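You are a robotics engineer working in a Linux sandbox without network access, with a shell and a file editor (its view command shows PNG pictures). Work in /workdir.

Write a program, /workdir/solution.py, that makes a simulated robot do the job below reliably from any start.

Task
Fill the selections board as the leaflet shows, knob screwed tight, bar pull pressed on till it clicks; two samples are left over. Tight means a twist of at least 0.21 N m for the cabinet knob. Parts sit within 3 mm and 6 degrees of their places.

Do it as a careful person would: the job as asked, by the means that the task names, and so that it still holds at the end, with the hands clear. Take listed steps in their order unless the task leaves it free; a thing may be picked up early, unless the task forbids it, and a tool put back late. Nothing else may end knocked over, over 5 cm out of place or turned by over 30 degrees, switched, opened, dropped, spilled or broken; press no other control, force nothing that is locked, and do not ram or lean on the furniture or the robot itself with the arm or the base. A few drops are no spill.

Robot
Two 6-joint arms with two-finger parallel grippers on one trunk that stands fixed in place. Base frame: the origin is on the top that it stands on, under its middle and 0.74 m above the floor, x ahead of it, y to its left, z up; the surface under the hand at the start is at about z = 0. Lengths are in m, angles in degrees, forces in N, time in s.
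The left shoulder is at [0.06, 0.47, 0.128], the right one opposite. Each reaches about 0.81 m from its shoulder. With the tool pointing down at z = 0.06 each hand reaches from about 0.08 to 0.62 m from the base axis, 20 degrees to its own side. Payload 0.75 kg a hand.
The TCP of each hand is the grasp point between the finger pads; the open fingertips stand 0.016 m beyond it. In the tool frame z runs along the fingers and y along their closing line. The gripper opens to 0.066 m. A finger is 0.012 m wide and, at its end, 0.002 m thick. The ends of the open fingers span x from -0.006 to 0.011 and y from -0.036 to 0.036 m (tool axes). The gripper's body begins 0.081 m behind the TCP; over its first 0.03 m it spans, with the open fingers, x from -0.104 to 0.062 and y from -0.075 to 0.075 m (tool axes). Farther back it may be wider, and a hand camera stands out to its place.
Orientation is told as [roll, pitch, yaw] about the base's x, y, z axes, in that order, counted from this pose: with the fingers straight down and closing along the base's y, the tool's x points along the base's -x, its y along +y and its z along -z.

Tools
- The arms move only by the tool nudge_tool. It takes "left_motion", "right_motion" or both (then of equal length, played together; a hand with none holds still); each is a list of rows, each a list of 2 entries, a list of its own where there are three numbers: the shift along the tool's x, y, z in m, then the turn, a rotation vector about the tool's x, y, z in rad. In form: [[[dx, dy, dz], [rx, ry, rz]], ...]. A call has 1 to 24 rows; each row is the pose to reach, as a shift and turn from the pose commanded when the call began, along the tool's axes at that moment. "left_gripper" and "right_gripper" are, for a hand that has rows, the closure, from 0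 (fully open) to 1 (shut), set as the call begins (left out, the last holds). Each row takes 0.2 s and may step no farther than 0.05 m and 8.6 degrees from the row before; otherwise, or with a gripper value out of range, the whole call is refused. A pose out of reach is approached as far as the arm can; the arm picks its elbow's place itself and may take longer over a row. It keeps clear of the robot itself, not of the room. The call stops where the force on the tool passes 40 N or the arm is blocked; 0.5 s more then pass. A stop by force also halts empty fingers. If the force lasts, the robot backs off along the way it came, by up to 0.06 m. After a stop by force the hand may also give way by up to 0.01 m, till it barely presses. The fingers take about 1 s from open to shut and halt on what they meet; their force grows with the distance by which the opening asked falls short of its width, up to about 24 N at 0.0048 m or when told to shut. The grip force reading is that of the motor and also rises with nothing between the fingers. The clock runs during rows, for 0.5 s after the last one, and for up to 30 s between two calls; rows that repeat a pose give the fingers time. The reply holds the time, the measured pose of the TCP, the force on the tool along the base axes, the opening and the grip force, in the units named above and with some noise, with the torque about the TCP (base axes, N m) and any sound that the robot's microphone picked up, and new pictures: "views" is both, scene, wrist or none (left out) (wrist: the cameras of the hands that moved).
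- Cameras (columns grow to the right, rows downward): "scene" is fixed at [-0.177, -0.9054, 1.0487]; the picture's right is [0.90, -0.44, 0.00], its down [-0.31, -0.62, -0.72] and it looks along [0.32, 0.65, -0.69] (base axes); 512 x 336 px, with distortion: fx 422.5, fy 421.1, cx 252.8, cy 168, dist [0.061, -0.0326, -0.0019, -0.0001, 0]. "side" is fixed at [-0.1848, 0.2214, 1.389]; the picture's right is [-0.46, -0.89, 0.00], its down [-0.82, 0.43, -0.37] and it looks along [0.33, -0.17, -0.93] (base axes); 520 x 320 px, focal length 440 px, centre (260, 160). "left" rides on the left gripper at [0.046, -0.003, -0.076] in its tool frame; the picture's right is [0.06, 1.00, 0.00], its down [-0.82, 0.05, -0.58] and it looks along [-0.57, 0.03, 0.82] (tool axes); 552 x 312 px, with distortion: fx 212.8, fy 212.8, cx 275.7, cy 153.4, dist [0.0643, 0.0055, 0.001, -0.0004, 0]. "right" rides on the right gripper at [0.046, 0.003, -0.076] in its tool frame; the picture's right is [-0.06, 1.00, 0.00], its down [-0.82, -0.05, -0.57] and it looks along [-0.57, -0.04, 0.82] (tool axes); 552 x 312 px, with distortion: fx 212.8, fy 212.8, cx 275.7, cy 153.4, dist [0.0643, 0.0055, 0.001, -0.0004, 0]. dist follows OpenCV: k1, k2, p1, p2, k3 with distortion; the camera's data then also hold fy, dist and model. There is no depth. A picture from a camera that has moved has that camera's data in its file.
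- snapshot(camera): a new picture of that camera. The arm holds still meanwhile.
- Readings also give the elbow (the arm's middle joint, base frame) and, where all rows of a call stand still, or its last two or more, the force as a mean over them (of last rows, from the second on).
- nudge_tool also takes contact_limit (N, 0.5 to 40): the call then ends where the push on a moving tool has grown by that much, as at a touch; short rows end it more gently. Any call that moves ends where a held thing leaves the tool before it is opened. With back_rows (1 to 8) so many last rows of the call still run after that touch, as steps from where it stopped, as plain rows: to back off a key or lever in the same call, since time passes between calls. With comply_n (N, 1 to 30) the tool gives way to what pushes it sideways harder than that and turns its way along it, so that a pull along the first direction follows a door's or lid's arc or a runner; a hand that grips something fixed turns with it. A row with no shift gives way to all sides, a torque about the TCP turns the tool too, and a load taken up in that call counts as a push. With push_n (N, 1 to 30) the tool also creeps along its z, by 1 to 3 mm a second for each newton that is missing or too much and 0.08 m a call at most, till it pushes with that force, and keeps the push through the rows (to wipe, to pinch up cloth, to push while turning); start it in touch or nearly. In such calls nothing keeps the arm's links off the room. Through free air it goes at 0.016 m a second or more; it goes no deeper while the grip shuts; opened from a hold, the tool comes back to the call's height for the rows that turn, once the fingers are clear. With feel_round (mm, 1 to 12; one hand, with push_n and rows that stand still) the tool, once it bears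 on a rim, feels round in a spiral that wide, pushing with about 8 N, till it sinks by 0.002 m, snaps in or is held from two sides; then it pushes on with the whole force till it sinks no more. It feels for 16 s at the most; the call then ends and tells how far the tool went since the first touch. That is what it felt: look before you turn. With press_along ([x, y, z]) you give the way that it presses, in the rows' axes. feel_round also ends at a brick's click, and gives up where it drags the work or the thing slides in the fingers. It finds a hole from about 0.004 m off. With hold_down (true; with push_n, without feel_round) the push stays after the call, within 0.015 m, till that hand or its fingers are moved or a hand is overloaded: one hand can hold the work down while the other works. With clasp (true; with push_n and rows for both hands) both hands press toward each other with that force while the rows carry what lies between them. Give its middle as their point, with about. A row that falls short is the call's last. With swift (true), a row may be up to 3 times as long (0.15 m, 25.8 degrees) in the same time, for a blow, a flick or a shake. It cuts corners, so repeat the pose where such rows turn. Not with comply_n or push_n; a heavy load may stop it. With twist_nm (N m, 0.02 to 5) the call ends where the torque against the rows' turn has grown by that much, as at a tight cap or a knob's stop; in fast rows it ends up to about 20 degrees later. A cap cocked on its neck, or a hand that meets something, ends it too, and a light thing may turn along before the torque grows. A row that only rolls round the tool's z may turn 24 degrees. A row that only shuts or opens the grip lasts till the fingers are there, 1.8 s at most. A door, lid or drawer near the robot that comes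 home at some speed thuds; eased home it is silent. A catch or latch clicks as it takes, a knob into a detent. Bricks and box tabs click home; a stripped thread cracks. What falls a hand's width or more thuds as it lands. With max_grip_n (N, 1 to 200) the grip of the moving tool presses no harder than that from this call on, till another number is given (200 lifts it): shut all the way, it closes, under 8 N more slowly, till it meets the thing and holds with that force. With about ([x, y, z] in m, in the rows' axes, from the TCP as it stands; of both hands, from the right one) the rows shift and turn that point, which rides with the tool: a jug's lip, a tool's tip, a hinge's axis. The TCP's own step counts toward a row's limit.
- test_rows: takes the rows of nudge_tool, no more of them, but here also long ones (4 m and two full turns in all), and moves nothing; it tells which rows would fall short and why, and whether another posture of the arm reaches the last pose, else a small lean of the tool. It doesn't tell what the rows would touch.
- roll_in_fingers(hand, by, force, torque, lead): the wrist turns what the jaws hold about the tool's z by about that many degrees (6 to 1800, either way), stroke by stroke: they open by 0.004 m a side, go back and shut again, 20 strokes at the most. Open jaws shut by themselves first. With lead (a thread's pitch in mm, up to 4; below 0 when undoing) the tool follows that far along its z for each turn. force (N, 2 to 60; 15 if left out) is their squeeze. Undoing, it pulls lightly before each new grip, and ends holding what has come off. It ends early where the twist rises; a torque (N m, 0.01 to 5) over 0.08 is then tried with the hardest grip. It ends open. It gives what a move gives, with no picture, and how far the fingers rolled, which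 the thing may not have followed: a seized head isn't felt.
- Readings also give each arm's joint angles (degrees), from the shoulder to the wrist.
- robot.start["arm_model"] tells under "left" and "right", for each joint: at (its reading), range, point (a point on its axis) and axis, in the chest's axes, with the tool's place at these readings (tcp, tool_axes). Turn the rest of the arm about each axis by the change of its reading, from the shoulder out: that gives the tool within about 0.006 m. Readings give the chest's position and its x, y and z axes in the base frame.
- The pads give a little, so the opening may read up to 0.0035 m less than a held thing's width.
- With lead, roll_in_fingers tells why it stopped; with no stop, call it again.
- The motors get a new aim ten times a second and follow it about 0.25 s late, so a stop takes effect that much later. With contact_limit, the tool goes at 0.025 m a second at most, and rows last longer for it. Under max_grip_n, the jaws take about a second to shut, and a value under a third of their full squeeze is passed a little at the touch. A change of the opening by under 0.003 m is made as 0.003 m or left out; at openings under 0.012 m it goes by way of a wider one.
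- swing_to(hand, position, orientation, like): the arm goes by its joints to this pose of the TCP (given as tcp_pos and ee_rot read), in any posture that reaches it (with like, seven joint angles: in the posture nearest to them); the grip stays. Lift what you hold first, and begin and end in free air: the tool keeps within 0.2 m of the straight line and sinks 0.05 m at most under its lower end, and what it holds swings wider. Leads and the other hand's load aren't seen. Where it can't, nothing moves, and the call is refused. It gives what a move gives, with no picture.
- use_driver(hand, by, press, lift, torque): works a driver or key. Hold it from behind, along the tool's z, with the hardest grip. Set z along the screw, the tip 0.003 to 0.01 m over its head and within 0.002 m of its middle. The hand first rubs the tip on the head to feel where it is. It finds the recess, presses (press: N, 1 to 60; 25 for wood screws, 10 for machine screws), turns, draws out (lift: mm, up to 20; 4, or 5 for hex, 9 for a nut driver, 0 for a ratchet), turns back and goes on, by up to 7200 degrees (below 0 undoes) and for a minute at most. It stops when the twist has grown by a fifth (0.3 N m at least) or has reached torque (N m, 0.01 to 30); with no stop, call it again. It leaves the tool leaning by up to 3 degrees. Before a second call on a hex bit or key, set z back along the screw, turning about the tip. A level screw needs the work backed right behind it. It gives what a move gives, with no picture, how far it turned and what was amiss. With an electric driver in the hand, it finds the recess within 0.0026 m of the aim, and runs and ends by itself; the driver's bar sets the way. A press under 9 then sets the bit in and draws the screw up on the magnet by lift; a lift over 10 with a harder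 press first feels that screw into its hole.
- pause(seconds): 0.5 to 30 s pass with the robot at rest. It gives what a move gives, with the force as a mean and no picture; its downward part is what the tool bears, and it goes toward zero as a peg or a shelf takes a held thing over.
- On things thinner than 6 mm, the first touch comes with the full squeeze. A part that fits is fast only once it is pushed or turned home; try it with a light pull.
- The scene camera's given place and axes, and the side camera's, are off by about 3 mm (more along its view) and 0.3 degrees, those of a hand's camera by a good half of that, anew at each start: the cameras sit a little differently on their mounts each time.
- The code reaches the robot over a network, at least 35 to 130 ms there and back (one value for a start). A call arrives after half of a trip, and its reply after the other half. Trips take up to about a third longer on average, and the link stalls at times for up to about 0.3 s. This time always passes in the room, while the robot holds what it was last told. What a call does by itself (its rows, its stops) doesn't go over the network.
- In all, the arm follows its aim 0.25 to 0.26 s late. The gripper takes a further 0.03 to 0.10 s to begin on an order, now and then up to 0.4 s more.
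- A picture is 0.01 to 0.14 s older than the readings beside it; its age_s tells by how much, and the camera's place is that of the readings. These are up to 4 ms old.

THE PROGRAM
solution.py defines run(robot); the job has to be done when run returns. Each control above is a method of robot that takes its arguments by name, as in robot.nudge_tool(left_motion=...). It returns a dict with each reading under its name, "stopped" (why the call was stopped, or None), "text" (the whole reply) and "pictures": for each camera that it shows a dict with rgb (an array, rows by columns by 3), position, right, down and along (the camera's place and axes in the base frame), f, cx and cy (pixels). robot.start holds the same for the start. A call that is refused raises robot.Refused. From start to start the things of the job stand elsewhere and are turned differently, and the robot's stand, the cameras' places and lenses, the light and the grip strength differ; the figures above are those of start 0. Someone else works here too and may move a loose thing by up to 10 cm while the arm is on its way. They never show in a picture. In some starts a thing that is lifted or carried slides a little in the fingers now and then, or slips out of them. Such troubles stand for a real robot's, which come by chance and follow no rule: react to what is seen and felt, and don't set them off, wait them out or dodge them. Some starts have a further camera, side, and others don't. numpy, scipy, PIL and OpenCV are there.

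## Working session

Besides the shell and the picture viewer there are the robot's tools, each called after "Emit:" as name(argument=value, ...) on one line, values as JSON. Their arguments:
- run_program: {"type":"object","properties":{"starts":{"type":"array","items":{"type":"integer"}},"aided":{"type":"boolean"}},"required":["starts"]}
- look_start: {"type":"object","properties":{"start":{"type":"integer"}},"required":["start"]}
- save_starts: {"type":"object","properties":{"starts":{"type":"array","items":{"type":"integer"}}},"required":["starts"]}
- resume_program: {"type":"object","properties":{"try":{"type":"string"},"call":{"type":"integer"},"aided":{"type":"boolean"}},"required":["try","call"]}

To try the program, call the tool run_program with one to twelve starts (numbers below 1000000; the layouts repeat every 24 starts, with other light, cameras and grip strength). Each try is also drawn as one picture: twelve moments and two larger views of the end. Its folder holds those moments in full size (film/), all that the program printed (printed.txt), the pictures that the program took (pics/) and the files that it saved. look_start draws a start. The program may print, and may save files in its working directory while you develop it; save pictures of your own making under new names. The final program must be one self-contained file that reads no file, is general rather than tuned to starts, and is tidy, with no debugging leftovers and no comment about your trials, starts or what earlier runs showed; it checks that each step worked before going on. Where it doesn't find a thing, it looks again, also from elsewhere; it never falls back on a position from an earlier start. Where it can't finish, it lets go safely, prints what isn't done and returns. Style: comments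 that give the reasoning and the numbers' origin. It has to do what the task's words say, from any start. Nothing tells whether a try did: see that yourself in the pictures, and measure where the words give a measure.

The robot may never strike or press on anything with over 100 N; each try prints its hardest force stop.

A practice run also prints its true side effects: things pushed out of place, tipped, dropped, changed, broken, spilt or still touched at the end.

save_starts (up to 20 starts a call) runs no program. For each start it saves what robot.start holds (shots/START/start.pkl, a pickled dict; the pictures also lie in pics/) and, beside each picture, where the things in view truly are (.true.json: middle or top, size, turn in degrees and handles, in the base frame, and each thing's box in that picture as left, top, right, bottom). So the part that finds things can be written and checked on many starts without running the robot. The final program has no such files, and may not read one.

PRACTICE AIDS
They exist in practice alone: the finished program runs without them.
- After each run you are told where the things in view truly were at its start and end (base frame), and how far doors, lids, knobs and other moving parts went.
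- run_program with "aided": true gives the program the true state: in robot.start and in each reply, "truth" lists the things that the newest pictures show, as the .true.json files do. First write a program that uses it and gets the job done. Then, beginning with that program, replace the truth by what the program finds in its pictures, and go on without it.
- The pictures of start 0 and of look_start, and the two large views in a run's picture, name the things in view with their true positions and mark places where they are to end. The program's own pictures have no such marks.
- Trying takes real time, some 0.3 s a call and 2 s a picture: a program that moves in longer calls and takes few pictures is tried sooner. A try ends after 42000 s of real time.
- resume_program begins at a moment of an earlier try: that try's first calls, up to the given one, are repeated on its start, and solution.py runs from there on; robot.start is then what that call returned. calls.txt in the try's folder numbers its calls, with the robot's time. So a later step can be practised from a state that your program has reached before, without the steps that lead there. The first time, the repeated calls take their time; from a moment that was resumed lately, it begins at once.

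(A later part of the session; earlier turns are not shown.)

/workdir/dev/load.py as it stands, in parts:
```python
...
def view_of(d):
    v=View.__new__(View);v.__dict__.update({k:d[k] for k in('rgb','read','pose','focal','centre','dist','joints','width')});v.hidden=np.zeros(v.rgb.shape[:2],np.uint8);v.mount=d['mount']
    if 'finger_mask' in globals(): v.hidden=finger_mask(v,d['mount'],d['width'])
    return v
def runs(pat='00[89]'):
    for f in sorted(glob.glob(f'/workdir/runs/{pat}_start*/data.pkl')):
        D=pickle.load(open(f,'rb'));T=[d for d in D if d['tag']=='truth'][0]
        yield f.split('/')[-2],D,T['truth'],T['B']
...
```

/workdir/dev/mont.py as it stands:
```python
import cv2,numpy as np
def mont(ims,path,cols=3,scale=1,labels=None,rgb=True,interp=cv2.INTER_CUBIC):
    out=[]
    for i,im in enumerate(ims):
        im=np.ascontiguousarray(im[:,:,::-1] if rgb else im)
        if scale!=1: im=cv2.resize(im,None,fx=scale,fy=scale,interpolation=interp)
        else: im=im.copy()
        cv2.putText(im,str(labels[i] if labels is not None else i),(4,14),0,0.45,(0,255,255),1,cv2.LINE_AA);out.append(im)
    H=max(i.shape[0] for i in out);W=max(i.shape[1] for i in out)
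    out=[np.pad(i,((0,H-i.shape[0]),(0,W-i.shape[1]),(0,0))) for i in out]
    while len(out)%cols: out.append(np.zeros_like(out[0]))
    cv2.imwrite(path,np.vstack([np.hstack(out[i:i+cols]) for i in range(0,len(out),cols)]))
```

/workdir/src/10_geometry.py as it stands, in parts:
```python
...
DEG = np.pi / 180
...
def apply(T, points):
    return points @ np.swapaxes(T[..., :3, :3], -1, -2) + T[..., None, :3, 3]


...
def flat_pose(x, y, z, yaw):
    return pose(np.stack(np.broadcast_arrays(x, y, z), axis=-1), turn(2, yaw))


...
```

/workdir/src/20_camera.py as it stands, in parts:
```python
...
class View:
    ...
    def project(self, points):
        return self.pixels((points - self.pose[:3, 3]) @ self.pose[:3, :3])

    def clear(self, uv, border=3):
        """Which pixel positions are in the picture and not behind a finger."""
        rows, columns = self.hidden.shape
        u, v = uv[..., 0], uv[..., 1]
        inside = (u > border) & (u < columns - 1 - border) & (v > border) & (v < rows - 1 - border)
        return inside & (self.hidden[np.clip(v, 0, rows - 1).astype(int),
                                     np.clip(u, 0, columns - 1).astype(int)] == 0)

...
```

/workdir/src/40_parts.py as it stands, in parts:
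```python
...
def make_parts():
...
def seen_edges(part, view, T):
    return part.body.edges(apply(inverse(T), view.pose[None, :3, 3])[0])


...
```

Emit:
run_program(starts=[18,21], aided=true)

```text
start 18: the program ran to its end; ended at 184 s after 124 calls; force stops 0; side effects: none; picture: runs/019_start18/film.png
truly, at the start (base frame, m): oak flooring sample middle [0.374, 0.464, 0.01], turned -14.0 degrees; walnut flooring sample middle [0.289, 0.282, 0.01], turned -93.0 degrees; marble counter sample middle [0.035, 0.277, 0.01], turned -70.0 degrees; granite counter sample middle [0.072, 0.16, 0.01], turned -12.0 degrees; teal hexagon tile middle [0.44, -0.249, 0.009], turned -100.0 degrees; orange hexagon tile middle [0.18, -0.405, 0.009], turned -94.0 degrees; green paint puck middle [0.333, -0.24, 0.009], turned 58.0 degrees; blue paint puck middle [0.099, -0.224, 0.009], turned -99.0 degrees; yellow paint puck middle [0.254, -0.374, 0.009], turned -48.0 degrees; knob backplate middle [0.085, -0.343, 0.005], turned 40.0 degrees; cabinet knob middle [0.023, -0.199, 0.015], turned -71.0 degrees; bar pull middle [0.399, -0.352, 0.007], turned -166.0 degrees; selections leaflet middle [0.512, 0.077, 0.133], turned -95.0 degrees; selections board middle [0.255, 0.04, 0.023], turned -90.0 degrees; pink paint puck middle [0.172, -0.26, 0.009], turned -90.0 degrees; ash flooring sample middle [0.31, 0.35, 0.01], turned -90.0 degrees
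truly, at the end (base frame, m): oak flooring sample middle [0.374, 0.464, 0.01], turned -14.0 degrees; walnut flooring sample middle [0.289, 0.282, 0.01], turned -93.0 degrees; marble counter sample middle [0.035, 0.277, 0.01], turned -70.0 degrees; granite counter sample middle [0.072, 0.16, 0.01], turned -12.0 degrees; teal hexagon tile middle [0.44, -0.249, 0.009], turned -100.0 degrees; orange hexagon tile middle [0.18, -0.405, 0.009], turned -94.0 degrees; green paint puck middle [0.333, -0.24, 0.009], turned 58.0 degrees; blue paint puck middle [0.099, -0.224, 0.009], turned -99.0 degrees; yellow paint puck middle [0.254, -0.374, 0.009], turned -48.0 degrees; knob backplate middle [0.085, -0.343, 0.005], turned 40.0 degrees; cabinet knob middle [0.023, -0.199, 0.015], turned -71.0 degrees; bar pull middle [0.299, -0.081, 0.037], turned 51.0 degrees; selections board middle [0.255, 0.04, 0.023], turned -90.0 degrees; pink paint puck middle [0.172, -0.26, 0.009], turned -90.0 degrees; ash flooring sample middle [0.31, 0.35, 0.01], turned -90.0 degrees; selections leaflet middle [0.512, 0.077, 0.133], turned -95.0 degrees
ob backplate', 'centre': [0.085, -0.343, 0.005], 'size': [0.034, 0.034, 0.01], 'yaw': 40.0, 'tilt': 0, 'foot_top_z': [0.0, 0.01]}, {'name': 'cabinet knob', 'centre': [0.023, -0.199, 0.015], 'size': [0.032, 0.032, 0.029], 'yaw': -71.0, 'tilt': 0, 'foot_top_z': [0.0, 0.029]}, {'name': 'bar pull', 'centre': [0.399, -0.352, 0.007], 'size': [0.013, 0.1, 0.033], 'yaw': -166.0, 'tilt': 90, 'foot_top_z': [0.0, 0.013]}, {'name': 'ash flooring sample', 'centre': [0.31, 0.35, 0.01], 'size': [0.046, 0.11, 0.019], 'yaw': -90.0, 'tilt': 0, 'foot_top_z': [0.0, 0.019]}, {'name': 'pink paint puck', 'centre': [0.172, -0.26, 0.009], 'size': [0.038, 0.038, 0.018], 'yaw':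 -90.0, 'tilt': 0, 'foot_top_z': [0.0, 0.018]}, {'name': 'selections leaflet', 'centre': [0.512, 0.077, 0.133], 'size': [0.42, 0.193, 0.265], 'yaw': -95.0, 'tilt': 0, 'foot_top_z': [0.0, 0.265]}]}
every row is in reach
[35.9  0. ]
grab [ 0.8 -0.7  0.  -0.1 -0.3 -0.1] 0.012 [ 0.   0.   0.7 -0.1 -0.9  0.1] 0.88 0.82 [ 137. -394.   31.] y7.0 t88
grab [ 0.4  0.6  0.1  0.4 -0.2 -0. ] 0.0126 [-0.5 -0.4  0.1  0.2  0.4  0. ] 0.83 0.97 [ 144. -571.   30.] y-25.0 t91
down [-0.1 -0.1  2.2 -0.2 -0.1 -0.1] [1.  2.8 5.3]
[ 147. -577.   18.] y90.0 t3
[ 147. -577.   17.] y88.0 t2
[ 146. -577.   17.] y88.0 t0
grab [-0.1  0.3  0.3  0.  -0.  -0.3] 0.012 [-1.2  0.3  0.  -0.3 -0.2  0.2] 0.91 0.99 [ 140. -575.   42.] y88.0 t1
pull 4 [-0.4  0.8  6.2  0.1] [-0.4  1.6  5.6 -0.3] [ 0.8  3.8 14.2] 
pull 1 [-0.   0.6  5.7  0. ] [ 0.1  1.3  5.3 -0.1] [ 0.2  2.1 13.9] 
pull 2 [-0.   0.3  6.   0. ] [-0.3  1.2  5.3 -0.2] [ 0.8  1.5 14.5] 
 168.5 [ 0.8  1.5 14.5] [-0.5   0.2  -0.06] 0.012 []
35.2 36.0 [  45. -145.   56.] y-90.0 t0 169.5 [ 0.5  0.7 16.9] [-0.45  0.24 -0.09] 0.0123 []
35.1 36.2 [  45. -145.   56.] y-90.0 t0 170.7 [ 0.4  1.  19. ] [-0.45  0.24 -0.11] 0.0123 []
34.9 35.9 [  45. -145.   56.] y-90.0 t1 171.8 [-1.1 -1.1 21.3] [-0.49  0.19 -0.06] 0.0123 []
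35.2 35.2 [  45. -145.   56.] y-90.0 t1 173.0 [-2.7 -3.5 19. ] [-0.38  0.23 -0.1 ] 0.0123 []
34.7 34.3 [  45. -144.   56.] y-90.0 t3 174.2 [-2.7 -3.9 19.7] [-0.44  0.18 -0.11] 0.0123 []
30.0 34.9 [  45. -144.   56.] y-90.0 t5 175.4 [ 0.4  1.5 16.9] [-0.34  0.31 -0.1 ] 0.0112 []
30.8 32.3 [  45. -143.   55.] y-90.0 t3 176.6 [ 0.8  1.7 17.9] [-0.35  0.37 -0.04] 0.0104 []
31.5 31.6 [  45. -142.   55.] y-90.0 t3 177.8 [-1.2 -1.6 19.2] [-0.38  0.34 -0.07] 0.0104 []
31.6 29.2 [  45. -142.   55.] y-90.0 t2 179.0 [ 1.1  1.6 19.2] [-0.3   0.35 -0.12] 0.0098 []
[  44. -121.   37.] y51.0 t90

start 21: the program ran to its end; ended at 178 s after 124 calls; force stops 0; side effects: none; picture: runs/019_start21/film.png
truly, at the start (base frame, m): oak flooring sample middle [0.25, 0.425, 0.01], turned 83.0 degrees; walnut flooring sample middle [0.292, 0.259, 0.01], turned -86.0 degrees; marble counter sample middle [-0.018, 0.297, 0.01], turned -36.0 degrees; granite counter sample middle [0.138, 0.286, 0.01], turned -64.0 degrees; teal hexagon tile middle [0.271, -0.391, 0.009], turned 52.0 degrees; orange hexagon tile middle [0.163, -0.35, 0.009], turned 40.0 degrees; green paint puck middle [0.104, 0.045, 0.009], turned 173.0 degrees; blue paint puck middle [0.469, -0.281, 0.009], turned 127.0 degrees; yellow paint puck middle [0.413, -0.119, 0.009], turned 92.0 degrees; knob backplate middle [0.393, -0.192, 0.005], turned 110.0 degrees; cabinet knob middle [0.194, -0.186, 0.015], turned 110.0 degrees; bar pull middle [0.315, -0.275, 0.007], turned -64.0 degrees; selections board middle [0.255, 0.04, 0.023], turned -90.0 degrees; ash flooring sample middle [0.31, 0.35, 0.01], turned -90.0 degrees; selections leaflet middle [0.566, 0.098, 0.133], turned -88.0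 degrees; pink paint puck middle [0.172, -0.26, 0.009], turned -90.0 degrees
truly, at the end (base frame, m): oak flooring sample middle [0.25, 0.425, 0.01], turned 83.0 degrees; walnut flooring sample middle [0.292, 0.259, 0.01], turned -86.0 degrees; marble counter sample middle [-0.018, 0.297, 0.01], turned -36.0 degrees; granite counter sample middle [0.138, 0.286, 0.01], turned -64.0 degrees; teal hexagon tile middle [0.271, -0.391, 0.009], turned 52.0 degrees; orange hexagon tile middle [0.163, -0.35, 0.009], turned 40.0 degrees; green paint puck middle [0.104, 0.045, 0.009], turned 173.0 degrees; blue paint puck middle [0.469, -0.281, 0.009], turned 127.0 degrees; yellow paint puck middle [0.413, -0.119, 0.009], turned 92.0 degrees; knob backplate middle [0.393, -0.192, 0.005], turned 110.0 degrees; cabinet knob middle [0.194, -0.186, 0.015], turned 110.0 degrees; bar pull middle [0.295, -0.106, 0.047], turned -90.0 degrees; selections board middle [0.255, 0.04, 0.023], turned -90.0 degrees; pink paint puck middle [0.172, -0.26, 0.009], turned -90.0 degrees; ash flooring sample middle [0.31, 0.35, 0.01], turned -90.0 degrees; selections leaflet middle [0.566, 0.098, 0.133], turned -88.0 degrees
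': 92.0, 'tilt': 0, 'foot_top_z': [0.0, 0.018]}, {'name': 'knob backplate', 'centre': [0.393, -0.192, 0.005], 'size': [0.034, 0.034, 0.01], 'yaw': 110.0, 'tilt': 0, 'foot_top_z': [0.0, 0.01]}, {'name': 'cabinet knob', 'centre': [0.194, -0.186, 0.015], 'size': [0.032, 0.032, 0.029], 'yaw': 110.0, 'tilt': 0, 'foot_top_z': [0.0, 0.029]}, {'name': 'bar pull', 'centre': [0.315, -0.275, 0.007], 'size': [0.013, 0.1, 0.033], 'yaw': -64.0, 'tilt': 90, 'foot_top_z': [0.0, 0.013]}, {'name': 'ash flooring sample', 'centre': [0.31, 0.35, 0.01], 'size': [0.046, 0.11, 0.019], 'yaw': -90.0, 'tilt': 0, 'foot_top_z': [0.0, 0.019]}, {'name': 'pink paint puck', 'centre': [0.172, -0.26, 0.009], 'size': [0.038, 0.038, 0.018], 'yaw': -90.0, 'tilt': 0, 'foot_top_z': [0.0, 0.018]}, {'name': 'selections leaflet', 'centre': [0.566, 0.098, 0.133], 'size': [0.42, 0.193, 0.265], 'yaw': -88.0, 'tilt': 0, 'foot_top_z': [0.0, 0.265]}]}
every row is in reach
[37.2 15. ]
grab [ 1.5 -0.1  0.  -0.   0.2 -0. ] 0.0122 [-0.6 -0.5  1.2 -0.1 -1.5 -0.1] 0.72 0.92 [  55. -319.   32.] y34.0 t90
grab [ 0.1  0.2  0.8  0.1 -0.2  0.1] 0.0125 [-0.5 -0.4  1.2  0.1 -1.  -0.4] 0.72 0.86 [ 144. -560.   29.] y-30.0 t91
down [-0.   0.4  0.8 -0.2 -0.1  0.2] [0.9 1.2 5.2]
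[ 147. -568.   17.] y105.0 t8
[ 146. -567.   17.] y104.0 t0
[ 146. -567.   17.] y104.0 t0
grab [ 0.4  0.3 -0.7 -0.   0.2  0.1] 0.0122 [-2.6  0.9  1.8  0.  -0.1  0.1] 0.97 0.95 [ 139. -565.   40.] y104.0 t2
pull 4 [ 0.7  0.9  5.9 -0.3] [-0.1  1.6  4.5 -0.4] [ 0.9  2.8 11.9] 
pull 4 [-0.5  1.1  5.9 -0.2] [ 0.2  1.3  1.6 -0.3] [1.4 0.3 3.8] IN
 163.3 [1.4 0.3 3.8] [-0.24  0.11 -0.02] 0.0122 []
30.3 39.7 [  41. -145.   51.] y-90.0 t4 164.3 [1.1 1.7 3. ] [-0.28  0.11  0.04] 0.0122 []
28.8 39.3 [  41. -146.   49.] y-90.0 t4 165.4 [1.5 1.7 3.1] [-0.23  0.09  0.01] 0.0122 []
28.5 39.2 [  41. -146.   49.] y-90.0 t4 166.6 [0.8 1.8 8.1] [-0.23 -0.11  0.02] 0.0122 []
20.4 45.9 [  40. -145.   48.] y-90.0 t2 167.7 [ 1.4  2.8 10.6] [-0.23 -0.03 -0.02] 0.0122 []
19.8 46.2 [  41. -145.   48.] y-90.0 t2 168.8 [ 1.5  1.7 14.9] [-0.32  0.01  0.  ] 0.0122 []
19.8 46.2 [  41. -145.   48.] y-90.0 t2 170.0 [-0.5 -1.3 17.2] [-0.37  0.06  0.01] 0.0122 []
19.6 46.3 [  41. -145.   48.] y-90.0 t2 171.1 [-1.3  0.  20.3] [-0.39  0.06  0.01] 0.0122 []
19.5 46.3 [  41. -145.   48.] y-90.0 t2 172.2 [-1.4 -2.1 20.8] [-0.45  0.08 -0.01] 0.0122 []
18.8 45.7 [  40. -146.   47.] y-90.0 t0 173.4 [-1.7 -3.3 22.9] [-0.4   0.14 -0.01] 0.0122 ['heard: snap']
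[  40. -146.   47.] y-90.0 t0
```

```bash
cd /workdir && cat runs/019_start18/detail.txt runs/019_start21/detail.txt; python3 - <<'E'
exec(open('/workdir/dev/load.py').read())
ims=[];lab=[]
for r in('18','21'):
    D=pickle.load(open(f'runs/019_start{r}/data.pkl','rb'));P=make_parts()
    k=[i for i,d in enumerate(D) if d['tag']=='over'][0]
    for d in (D[k-3],D[k-2],D[k-1],D[k],D[k+4],D[-1]):
        v=view_of(d);im=np.clip(v.rgb*1.3,0,255).astype(np.uint8)[:,146:406];im=cv2.resize(im,None,fx=1.5,fy=1.5,interpolation=cv2.INTER_CUBIC)
        if 'fit' in d:
            e=seen_edges(P[d['name']],v,d['fit']);uv=v.project(apply(d['fit'],e.points))
            for p,l,kk in zip((uv-[146,0]+0.5)*1.5-0.5,e.labels,v.clear(uv)):
                if kk: cv2.circle(im,tuple(int(x) for x in np.round(p*16)),10,(255,0,0) if l else (0,255,0),-1,cv2.LINE_AA,4)
        ims.append(im);lab.append(r+d['tag'])
mont(ims,'tmp/a.png',4,1,lab)
E
```

```text
  pull 0 [ 2.4  0.3  3.1 -0.2 -0.6 -0.3] 1.0 0.91 [-0.4 -0.8 -0.1  0.  -0.2 -0.1] [-0.6  0.2 -0. ]
  pull 1 [-0.3  0.4  0.5 -0.  -0.2  0.1] 1.0 0.83 [-0.5 -0.7  0.1  0.1 -0.3 -0.1] [-0.2  0.1 -0. ]
  pull 2 [-1.7  0.4 -1.  -0.1 -0.1  0.1] 1.0 0.86 [-0.4 -0.7  0.   0.1 -0.3 -0.1] [-0.4  0.   0.3]
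  pull 3 [-0.3 -0.1 -0.  -0.1 -0.2  0. ] 1.0 0.9 [-0.4 -0.7  0.2  0.1 -0.3 -0.1] [-0.2 -0.   0.1]
  pull 0 [ 0.1  0.4  0.1  0.1 -0.9  0. ] 1.0 0.87 [-0.5 -0.7  0.1  0.1 -0.4 -0.1] [-0.  -0.1  0.2]
  pull 0 [-0.2 -0.6 -0.8 -0.1 -0.8 -0.2] 1.0 0.83 [-0.4 -0.8  0.1  0.1 -0.4 -0.1] [ 0.  -0.   0.2]
  pull 1 [ 0.4  0.3  0.3 -0.2 -0.3 -0.1] 1.0 0.84 [-0.5 -0.8  0.1  0.  -0.3 -0.1] [ 0.   0.  -0.1]
  pull 0 [-0.2  0.6  3.5  0.6 -1.1  0. ] 0.95 0.96 [-0.3 -0.4  0.1  0.  -0.  -0. ] [-1.3  0.   0.5]
  pull 1 [ 0.3  0.5 -0.   0.  -1.  -0.1] 0.97 0.91 [-0.3 -0.4 -0.   0.  -0.1 -0. ] [-0.6 -0.   0.1]
  pull 2 [-0.2  0.3 -1.3 -0.  -0.1  0.1] 0.95 0.93 [-0.3 -0.3 -0.1  0.  -0.1 -0. ] [-0.2 -0.   0. ]
  pull 3 [-0.4  0.4  0.4 -0.1 -0.1  0.2] 0.95 0.91 [-0.3 -0.4  0.   0.1 -0.1 -0.1] [-0.1  0.   0.1]
  pull 0 [ 7.7  0.4 -4.6  0.  -8.  -0.4] 0.95 0.89 [-0.3 -0.2 -0.   0.1 -0.2 -0.1] [ 8.  -0.3  4. ]
  pull 1 [-0.5 -0.1  1.9 -0.3  1.3 -0.5] 0.66 0.86 [-0.4 -0.4 -0.   0.  -0.2 -0.1] [-0.9 -0.1 -1.7]
  pull 2 [-0.5 -0.8  1.8  0.   2.3  0.3] 0.73 0.89 [-0.4 -0.3 -0.1  0.  -0.2 -0.1] [-0.6  0.2 -1.5]
  pull 3 [ 0.2  0.1  0.3 -0.1  0.5  0. ] 0.97 0.93 [-0.5 -0.4 -0.2  0.1 -0.2 -0. ] [-0.1  0.  -0.4]
```

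View /workdir/tmp/a.png

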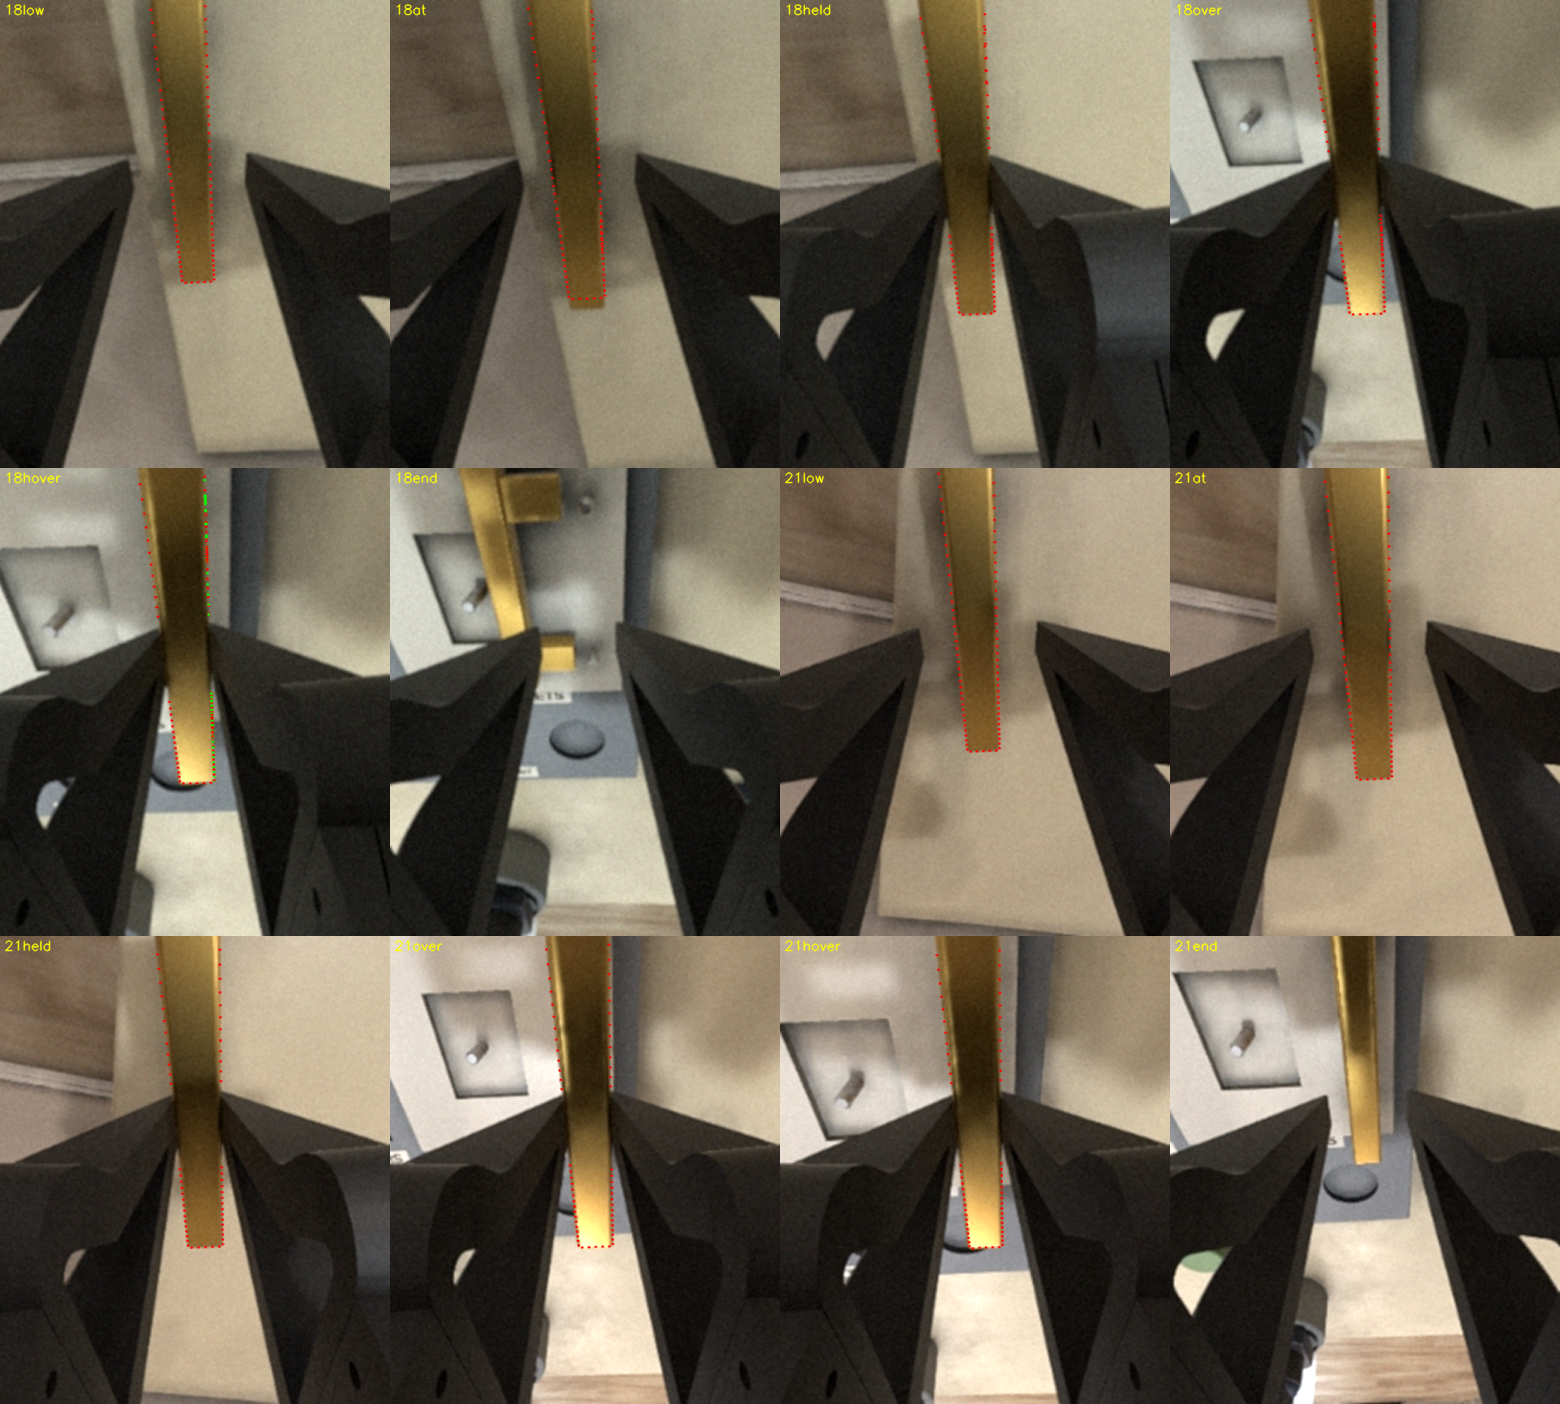

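```bash
cd /workdir
cat dev/e5.py | sed -n 20,59p; head -c 1500 runs/019_start18/printed.txt; cat dev/mont.py; ls runs | grep -E "^00[89]"
```

```text
        sg=1 if s=='left' else -1
        h.follow(h.arc(pose([0.34,sg*0.42,0.25],TOOL_DOWN)))
    for s,h in H.items():
        sg=1 if s=='left' else -1
        h.follow(h.arc(pose([0.22,sg*0.10,0.24],tool_axes(-sg*25*DEG))))
        v=h.look();b=locate_board(v);h.base_guess=inverse(b);v.pose=h.base_guess@v.pose
        V=[]
        def sight(v,spread):
            f=fit_board(v,spread);V.append(v)
            m,sh=fit_fingers(v,h.camera_read,h.width)
            if sh>0.6: h.finger_shifts.append((m-h.camera_read)[:3,3])
            if f and f[2]>0.6: h.sightings.append((v.joints,f[0],f[1]));r=h.calibrate()
            else: r=[-1]
            if not f or f[2]<0.85 or r[-1]>1.2: print(s,f and (difference(f[0],v.pose)*[1e3,1e3,1e3,57,57,57],round(f[2],2)),round(r[-1],1))
        sight(v,(0.012,2.5*DEG))
        for at,yaw,lean,roll,dist in (((-20,40),-70,15,0,0.26),((-40,30),-30,5,12,0.22),((-50,60),10,15,0,0.22),((0,80),-110,5,-10,0.22),((-40,60),-70,25,15,0.19),((-40,90),-45,-5,-12,0.19),((20,60),-90,0,10,0.2)):
            T=looking(h,[at[0]*MM,sg*at[1]*MM,BOARD_TOP],sg*yaw,lean,sg*roll,dist)
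            if not ok(h,T): print('skip');continue
            h.follow(h.arc(T));sight(h.look(),(0.006,1.5*DEG) if len(h.sightings)<4 else (0.002,0.5*DEG))
        print(h.calibrate().max().round(1))
        for v in V: v.pose=h.tool_at(v.joints)@h.mount();keep('cal',v)
        for x,y,z,yaw,lean in ((0.40,0.2,0.28,-35,20),(0.44,0.33,0.28,0,15),(0.36,0.33,0.28,0,5),(0.26,0.3,0.28,0,0),(0.17,0.26,0.28,0,-5),(0.12,0.23,0.28,0,-20),(0.14,0.24,0.28,-90,10),(0.3,0.42,0.28,60,0)):
            T=h.base()@pose([x,sg*y,z],tool_axes(sg*yaw*DEG,lean*DEG))
            if not ok(h,T): print('skip',x,y);continue
            h.follow(h.arc(T));keep('survey',h.look())
        rng=np.random.default_rng(1)
        for n,t in list(truth.items()):
            P=np.array(t['centre'])-B
            if 'selections' in n or (P[1]>0.1)!=(s=='left') or abs(P[1])>0.65: continue
            S=apply(h.base(),h.chain.shoulder[None])[0];az=np.arctan2(*(P-S)[1::-1])/DEG
            for k in range(30):
                T=looking(h,P,az+rng.uniform(-80,80),rng.uniform(0,20),0,rng.uniform(0.15,0.19),rng.uniform(45,80))
                tip=apply(T,np.array([[-0.104,y,-0.081] for y in(-.075,.075)]+[[0,0,0.016]]))
                if ok(h,T) and np.linalg.norm((T[:3,3]-S)[:2])>0.2 and not((tip[:,0]-0.73*tip[:,2]>0.11)&(abs(tip[:,1])<0.33)).any() and np.linalg.norm((T[:3,3]+B)[:2])>0.19 and T[2,3]>0.075: break
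            else: continue
            up=lambda T:pose([T[0,3],T[1,3],0.17],T[:3,:3])
            if not(ok(h,up(T)) and ok(h,up(h.aim))): continue
            h.follow(h.line(up(h.aim))+h.arc(up(T),up(h.aim))+h.line(T,start=up(T)));keep('close',h.look(),name=n)
        h.follow(h.line(shifted(h.aim,[0,0,0.06])) if ok(h,shifted(h.aim,[0,0,0.06])) else [h.aim]);h.follow(h.arc(h.base()@pose([0.34,sg*0.42,0.25],TOOL_DOWN)))
    DATA.append(dict(tag='truth',truth=truth,B=B));dump()
{'stopped': None, 'text': "right hand would fall short: row 2, 3 (row 2: the arm would meet the robot's body; short by 0.047 m and 0.0 degrees; no clear posture reaches the last pose from here)", 'right hand would fall short': "row 2, 3 (row 2: the arm would meet the robot's body; short by 0.047 m and 0.0 degrees; no clear posture reaches the last pose from here)", 'truth': [{'name': 'oak flooring sample', 'centre': [0.374, 0.464, 0.01], 'size': [0.046, 0.11, 0.019], 'yaw': -14.0, 'tilt': 0, 'foot_top_z': [0.0, 0.019]}, {'name': 'walnut flooring sample', 'centre': [0.289, 0.282, 0.01], 'size': [0.046, 0.11, 0.019], 'yaw': -93.0, 'tilt': 0, 'foot_top_z': [0.0, 0.019]}, {'name': 'marble counter sample', 'centre': [0.035, 0.277, 0.01], 'size': [0.045, 0.045, 0.02], 'yaw': -70.0, 'tilt': 0, 'foot_top_z': [0.0, 0.02]}, {'name': 'granite counter sample', 'centre': [0.072, 0.16, 0.01], 'size': [0.045, 0.045, 0.02], 'yaw': -12.0, 'tilt': 0, 'foot_top_z': [0.0, 0.02]}, {'name': 'teal hexagon tile', 'centre': [0.44, -0.249, 0.009], 'size': [0.048, 0.042, 0.018], 'yaw': -100.0, 'tilt': 0, 'foot_top_z': [0.0, 0.018]}, {'name': 'orange hexagon tile', 'centre': [0.18, -0.405, 0.009], 'size': [0.048, 0.042, 0.018], 'yaw': -94.0, 'tilt': 0, 'foot_top_z': [0.0, 0.018]}, {'name': 'green paint puck', 'centre': [0.333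, -0.24, 0.009], 'size': [0.038, 0.038, 0.018], 'yaw': 58.0, 'tilt': 0, 'foot_top_z': [0.0, 0.018]}, {'name': 'blue paint puck', 'centre': [0.099, -0.224, 0.009], 'size': [0.038, 0.import cv2,numpy as np
def mont(ims,path,cols=3,scale=1,labels=None,rgb=True,interp=cv2.INTER_CUBIC):
    out=[]
    for i,im in enumerate(ims):
        im=np.ascontiguousarray(im[:,:,::-1] if rgb else im)
        if scale!=1: im=cv2.resize(im,None,fx=scale,fy=scale,interpolation=interp)
        else: im=im.copy()
        cv2.putText(im,str(labels[i] if labels is not None else i),(4,14),0,0.45,(0,255,255),1,cv2.LINE_AA);out.append(im)
    H=max(i.shape[0] for i in out);W=max(i.shape[1] for i in out)
    out=[np.pad(i,((0,H-i.shape[0]),(0,W-i.shape[1]),(0,0))) for i in out]
    while len(out)%cols: out.append(np.zeros_like(out[0]))
    cv2.imwrite(path,np.vstack([np.hstack(out[i:i+cols]) for i in range(0,len(out),cols)]))
008_start0
008_start2
009_start13
009_start15
009_start16
009_start18
009_start19
009_start20
009_start22
009_start23
```

```bash
cd /workdir && python3 - <<'E'
exec(open('/workdir/dev/load.py').read())
R=list(runs());name,D,T,B=R[1]
S=[d for d in D if d['tag']=='survey'];print(name,len(S))
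mont([d['rgb'] for d in S][:16],'tmp/a.png',4,0.72,[f"{i}{d['side']}" for i,d in enumerate(S)])
E
```

```text
008_start2 16
```

View /workdir/tmp/a.png

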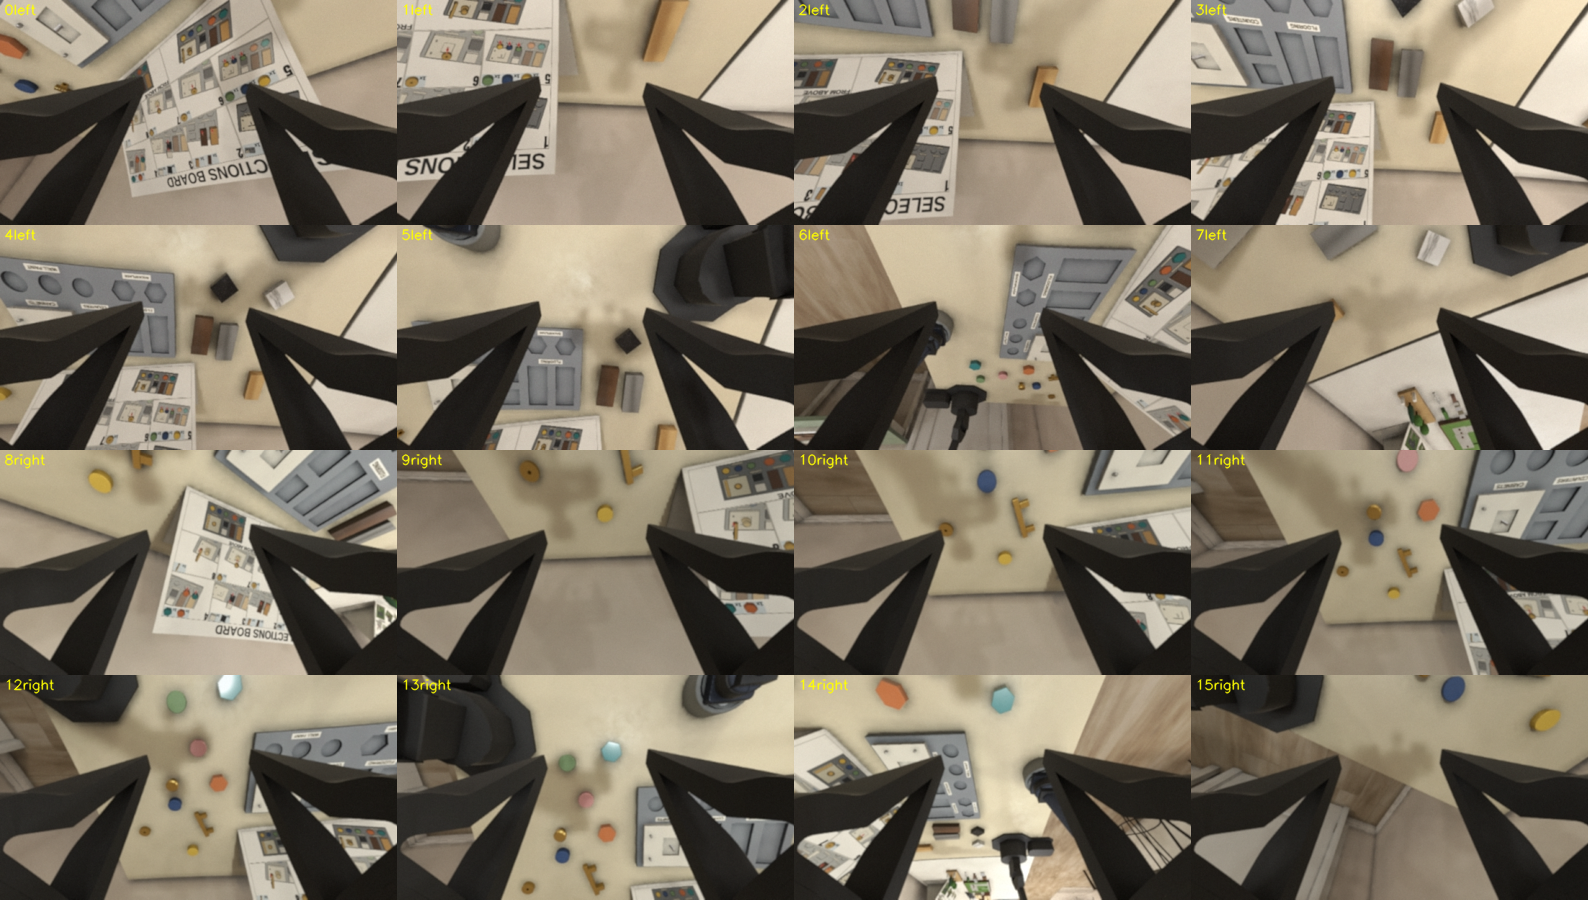

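```bash
cd /workdir && cat > tmp/l.py <<'E'
exec(open('/workdir/dev/load.py').read())
R=list(runs());ims=[];lab=[]
for name,D,T,B in (R[1],R[4],R[7]):
    t=T['selections leaflet'];L=flat_pose(*(np.array(t['centre'])-B)[:2],0,(t['yaw']+90)*DEG)
    S=[d for d in D if d['tag']=='survey']
    for d in (S[0],S[2],S[8],S[9]):
        v=view_of(d);im=v.rgb.copy()
        C=np.array([[-.0965,-.21,0],[-.0965,.21,0],[0,.21,.265],[0,-.21,.265]])
        P=np.concatenate([np.linspace(a,b,30) for a,b in zip(C,np.roll(C,-1,0))]+[np.linspace([0,s*.21,.265],[.0965,s*.21,0],30) for s in(-1,1)])
        for p in v.project(apply(L,P)): cv2.circle(im,tuple(int(x) for x in np.round(np.clip(p,-999,999)*16)),16,(255,0,0),-1,cv2.LINE_AA,4)
        ims.append(im);lab.append(name)
mont(ims,'tmp/a.png',3,0.95,lab)
E
python3 tmp/l.py
```

```text
(no output)
```

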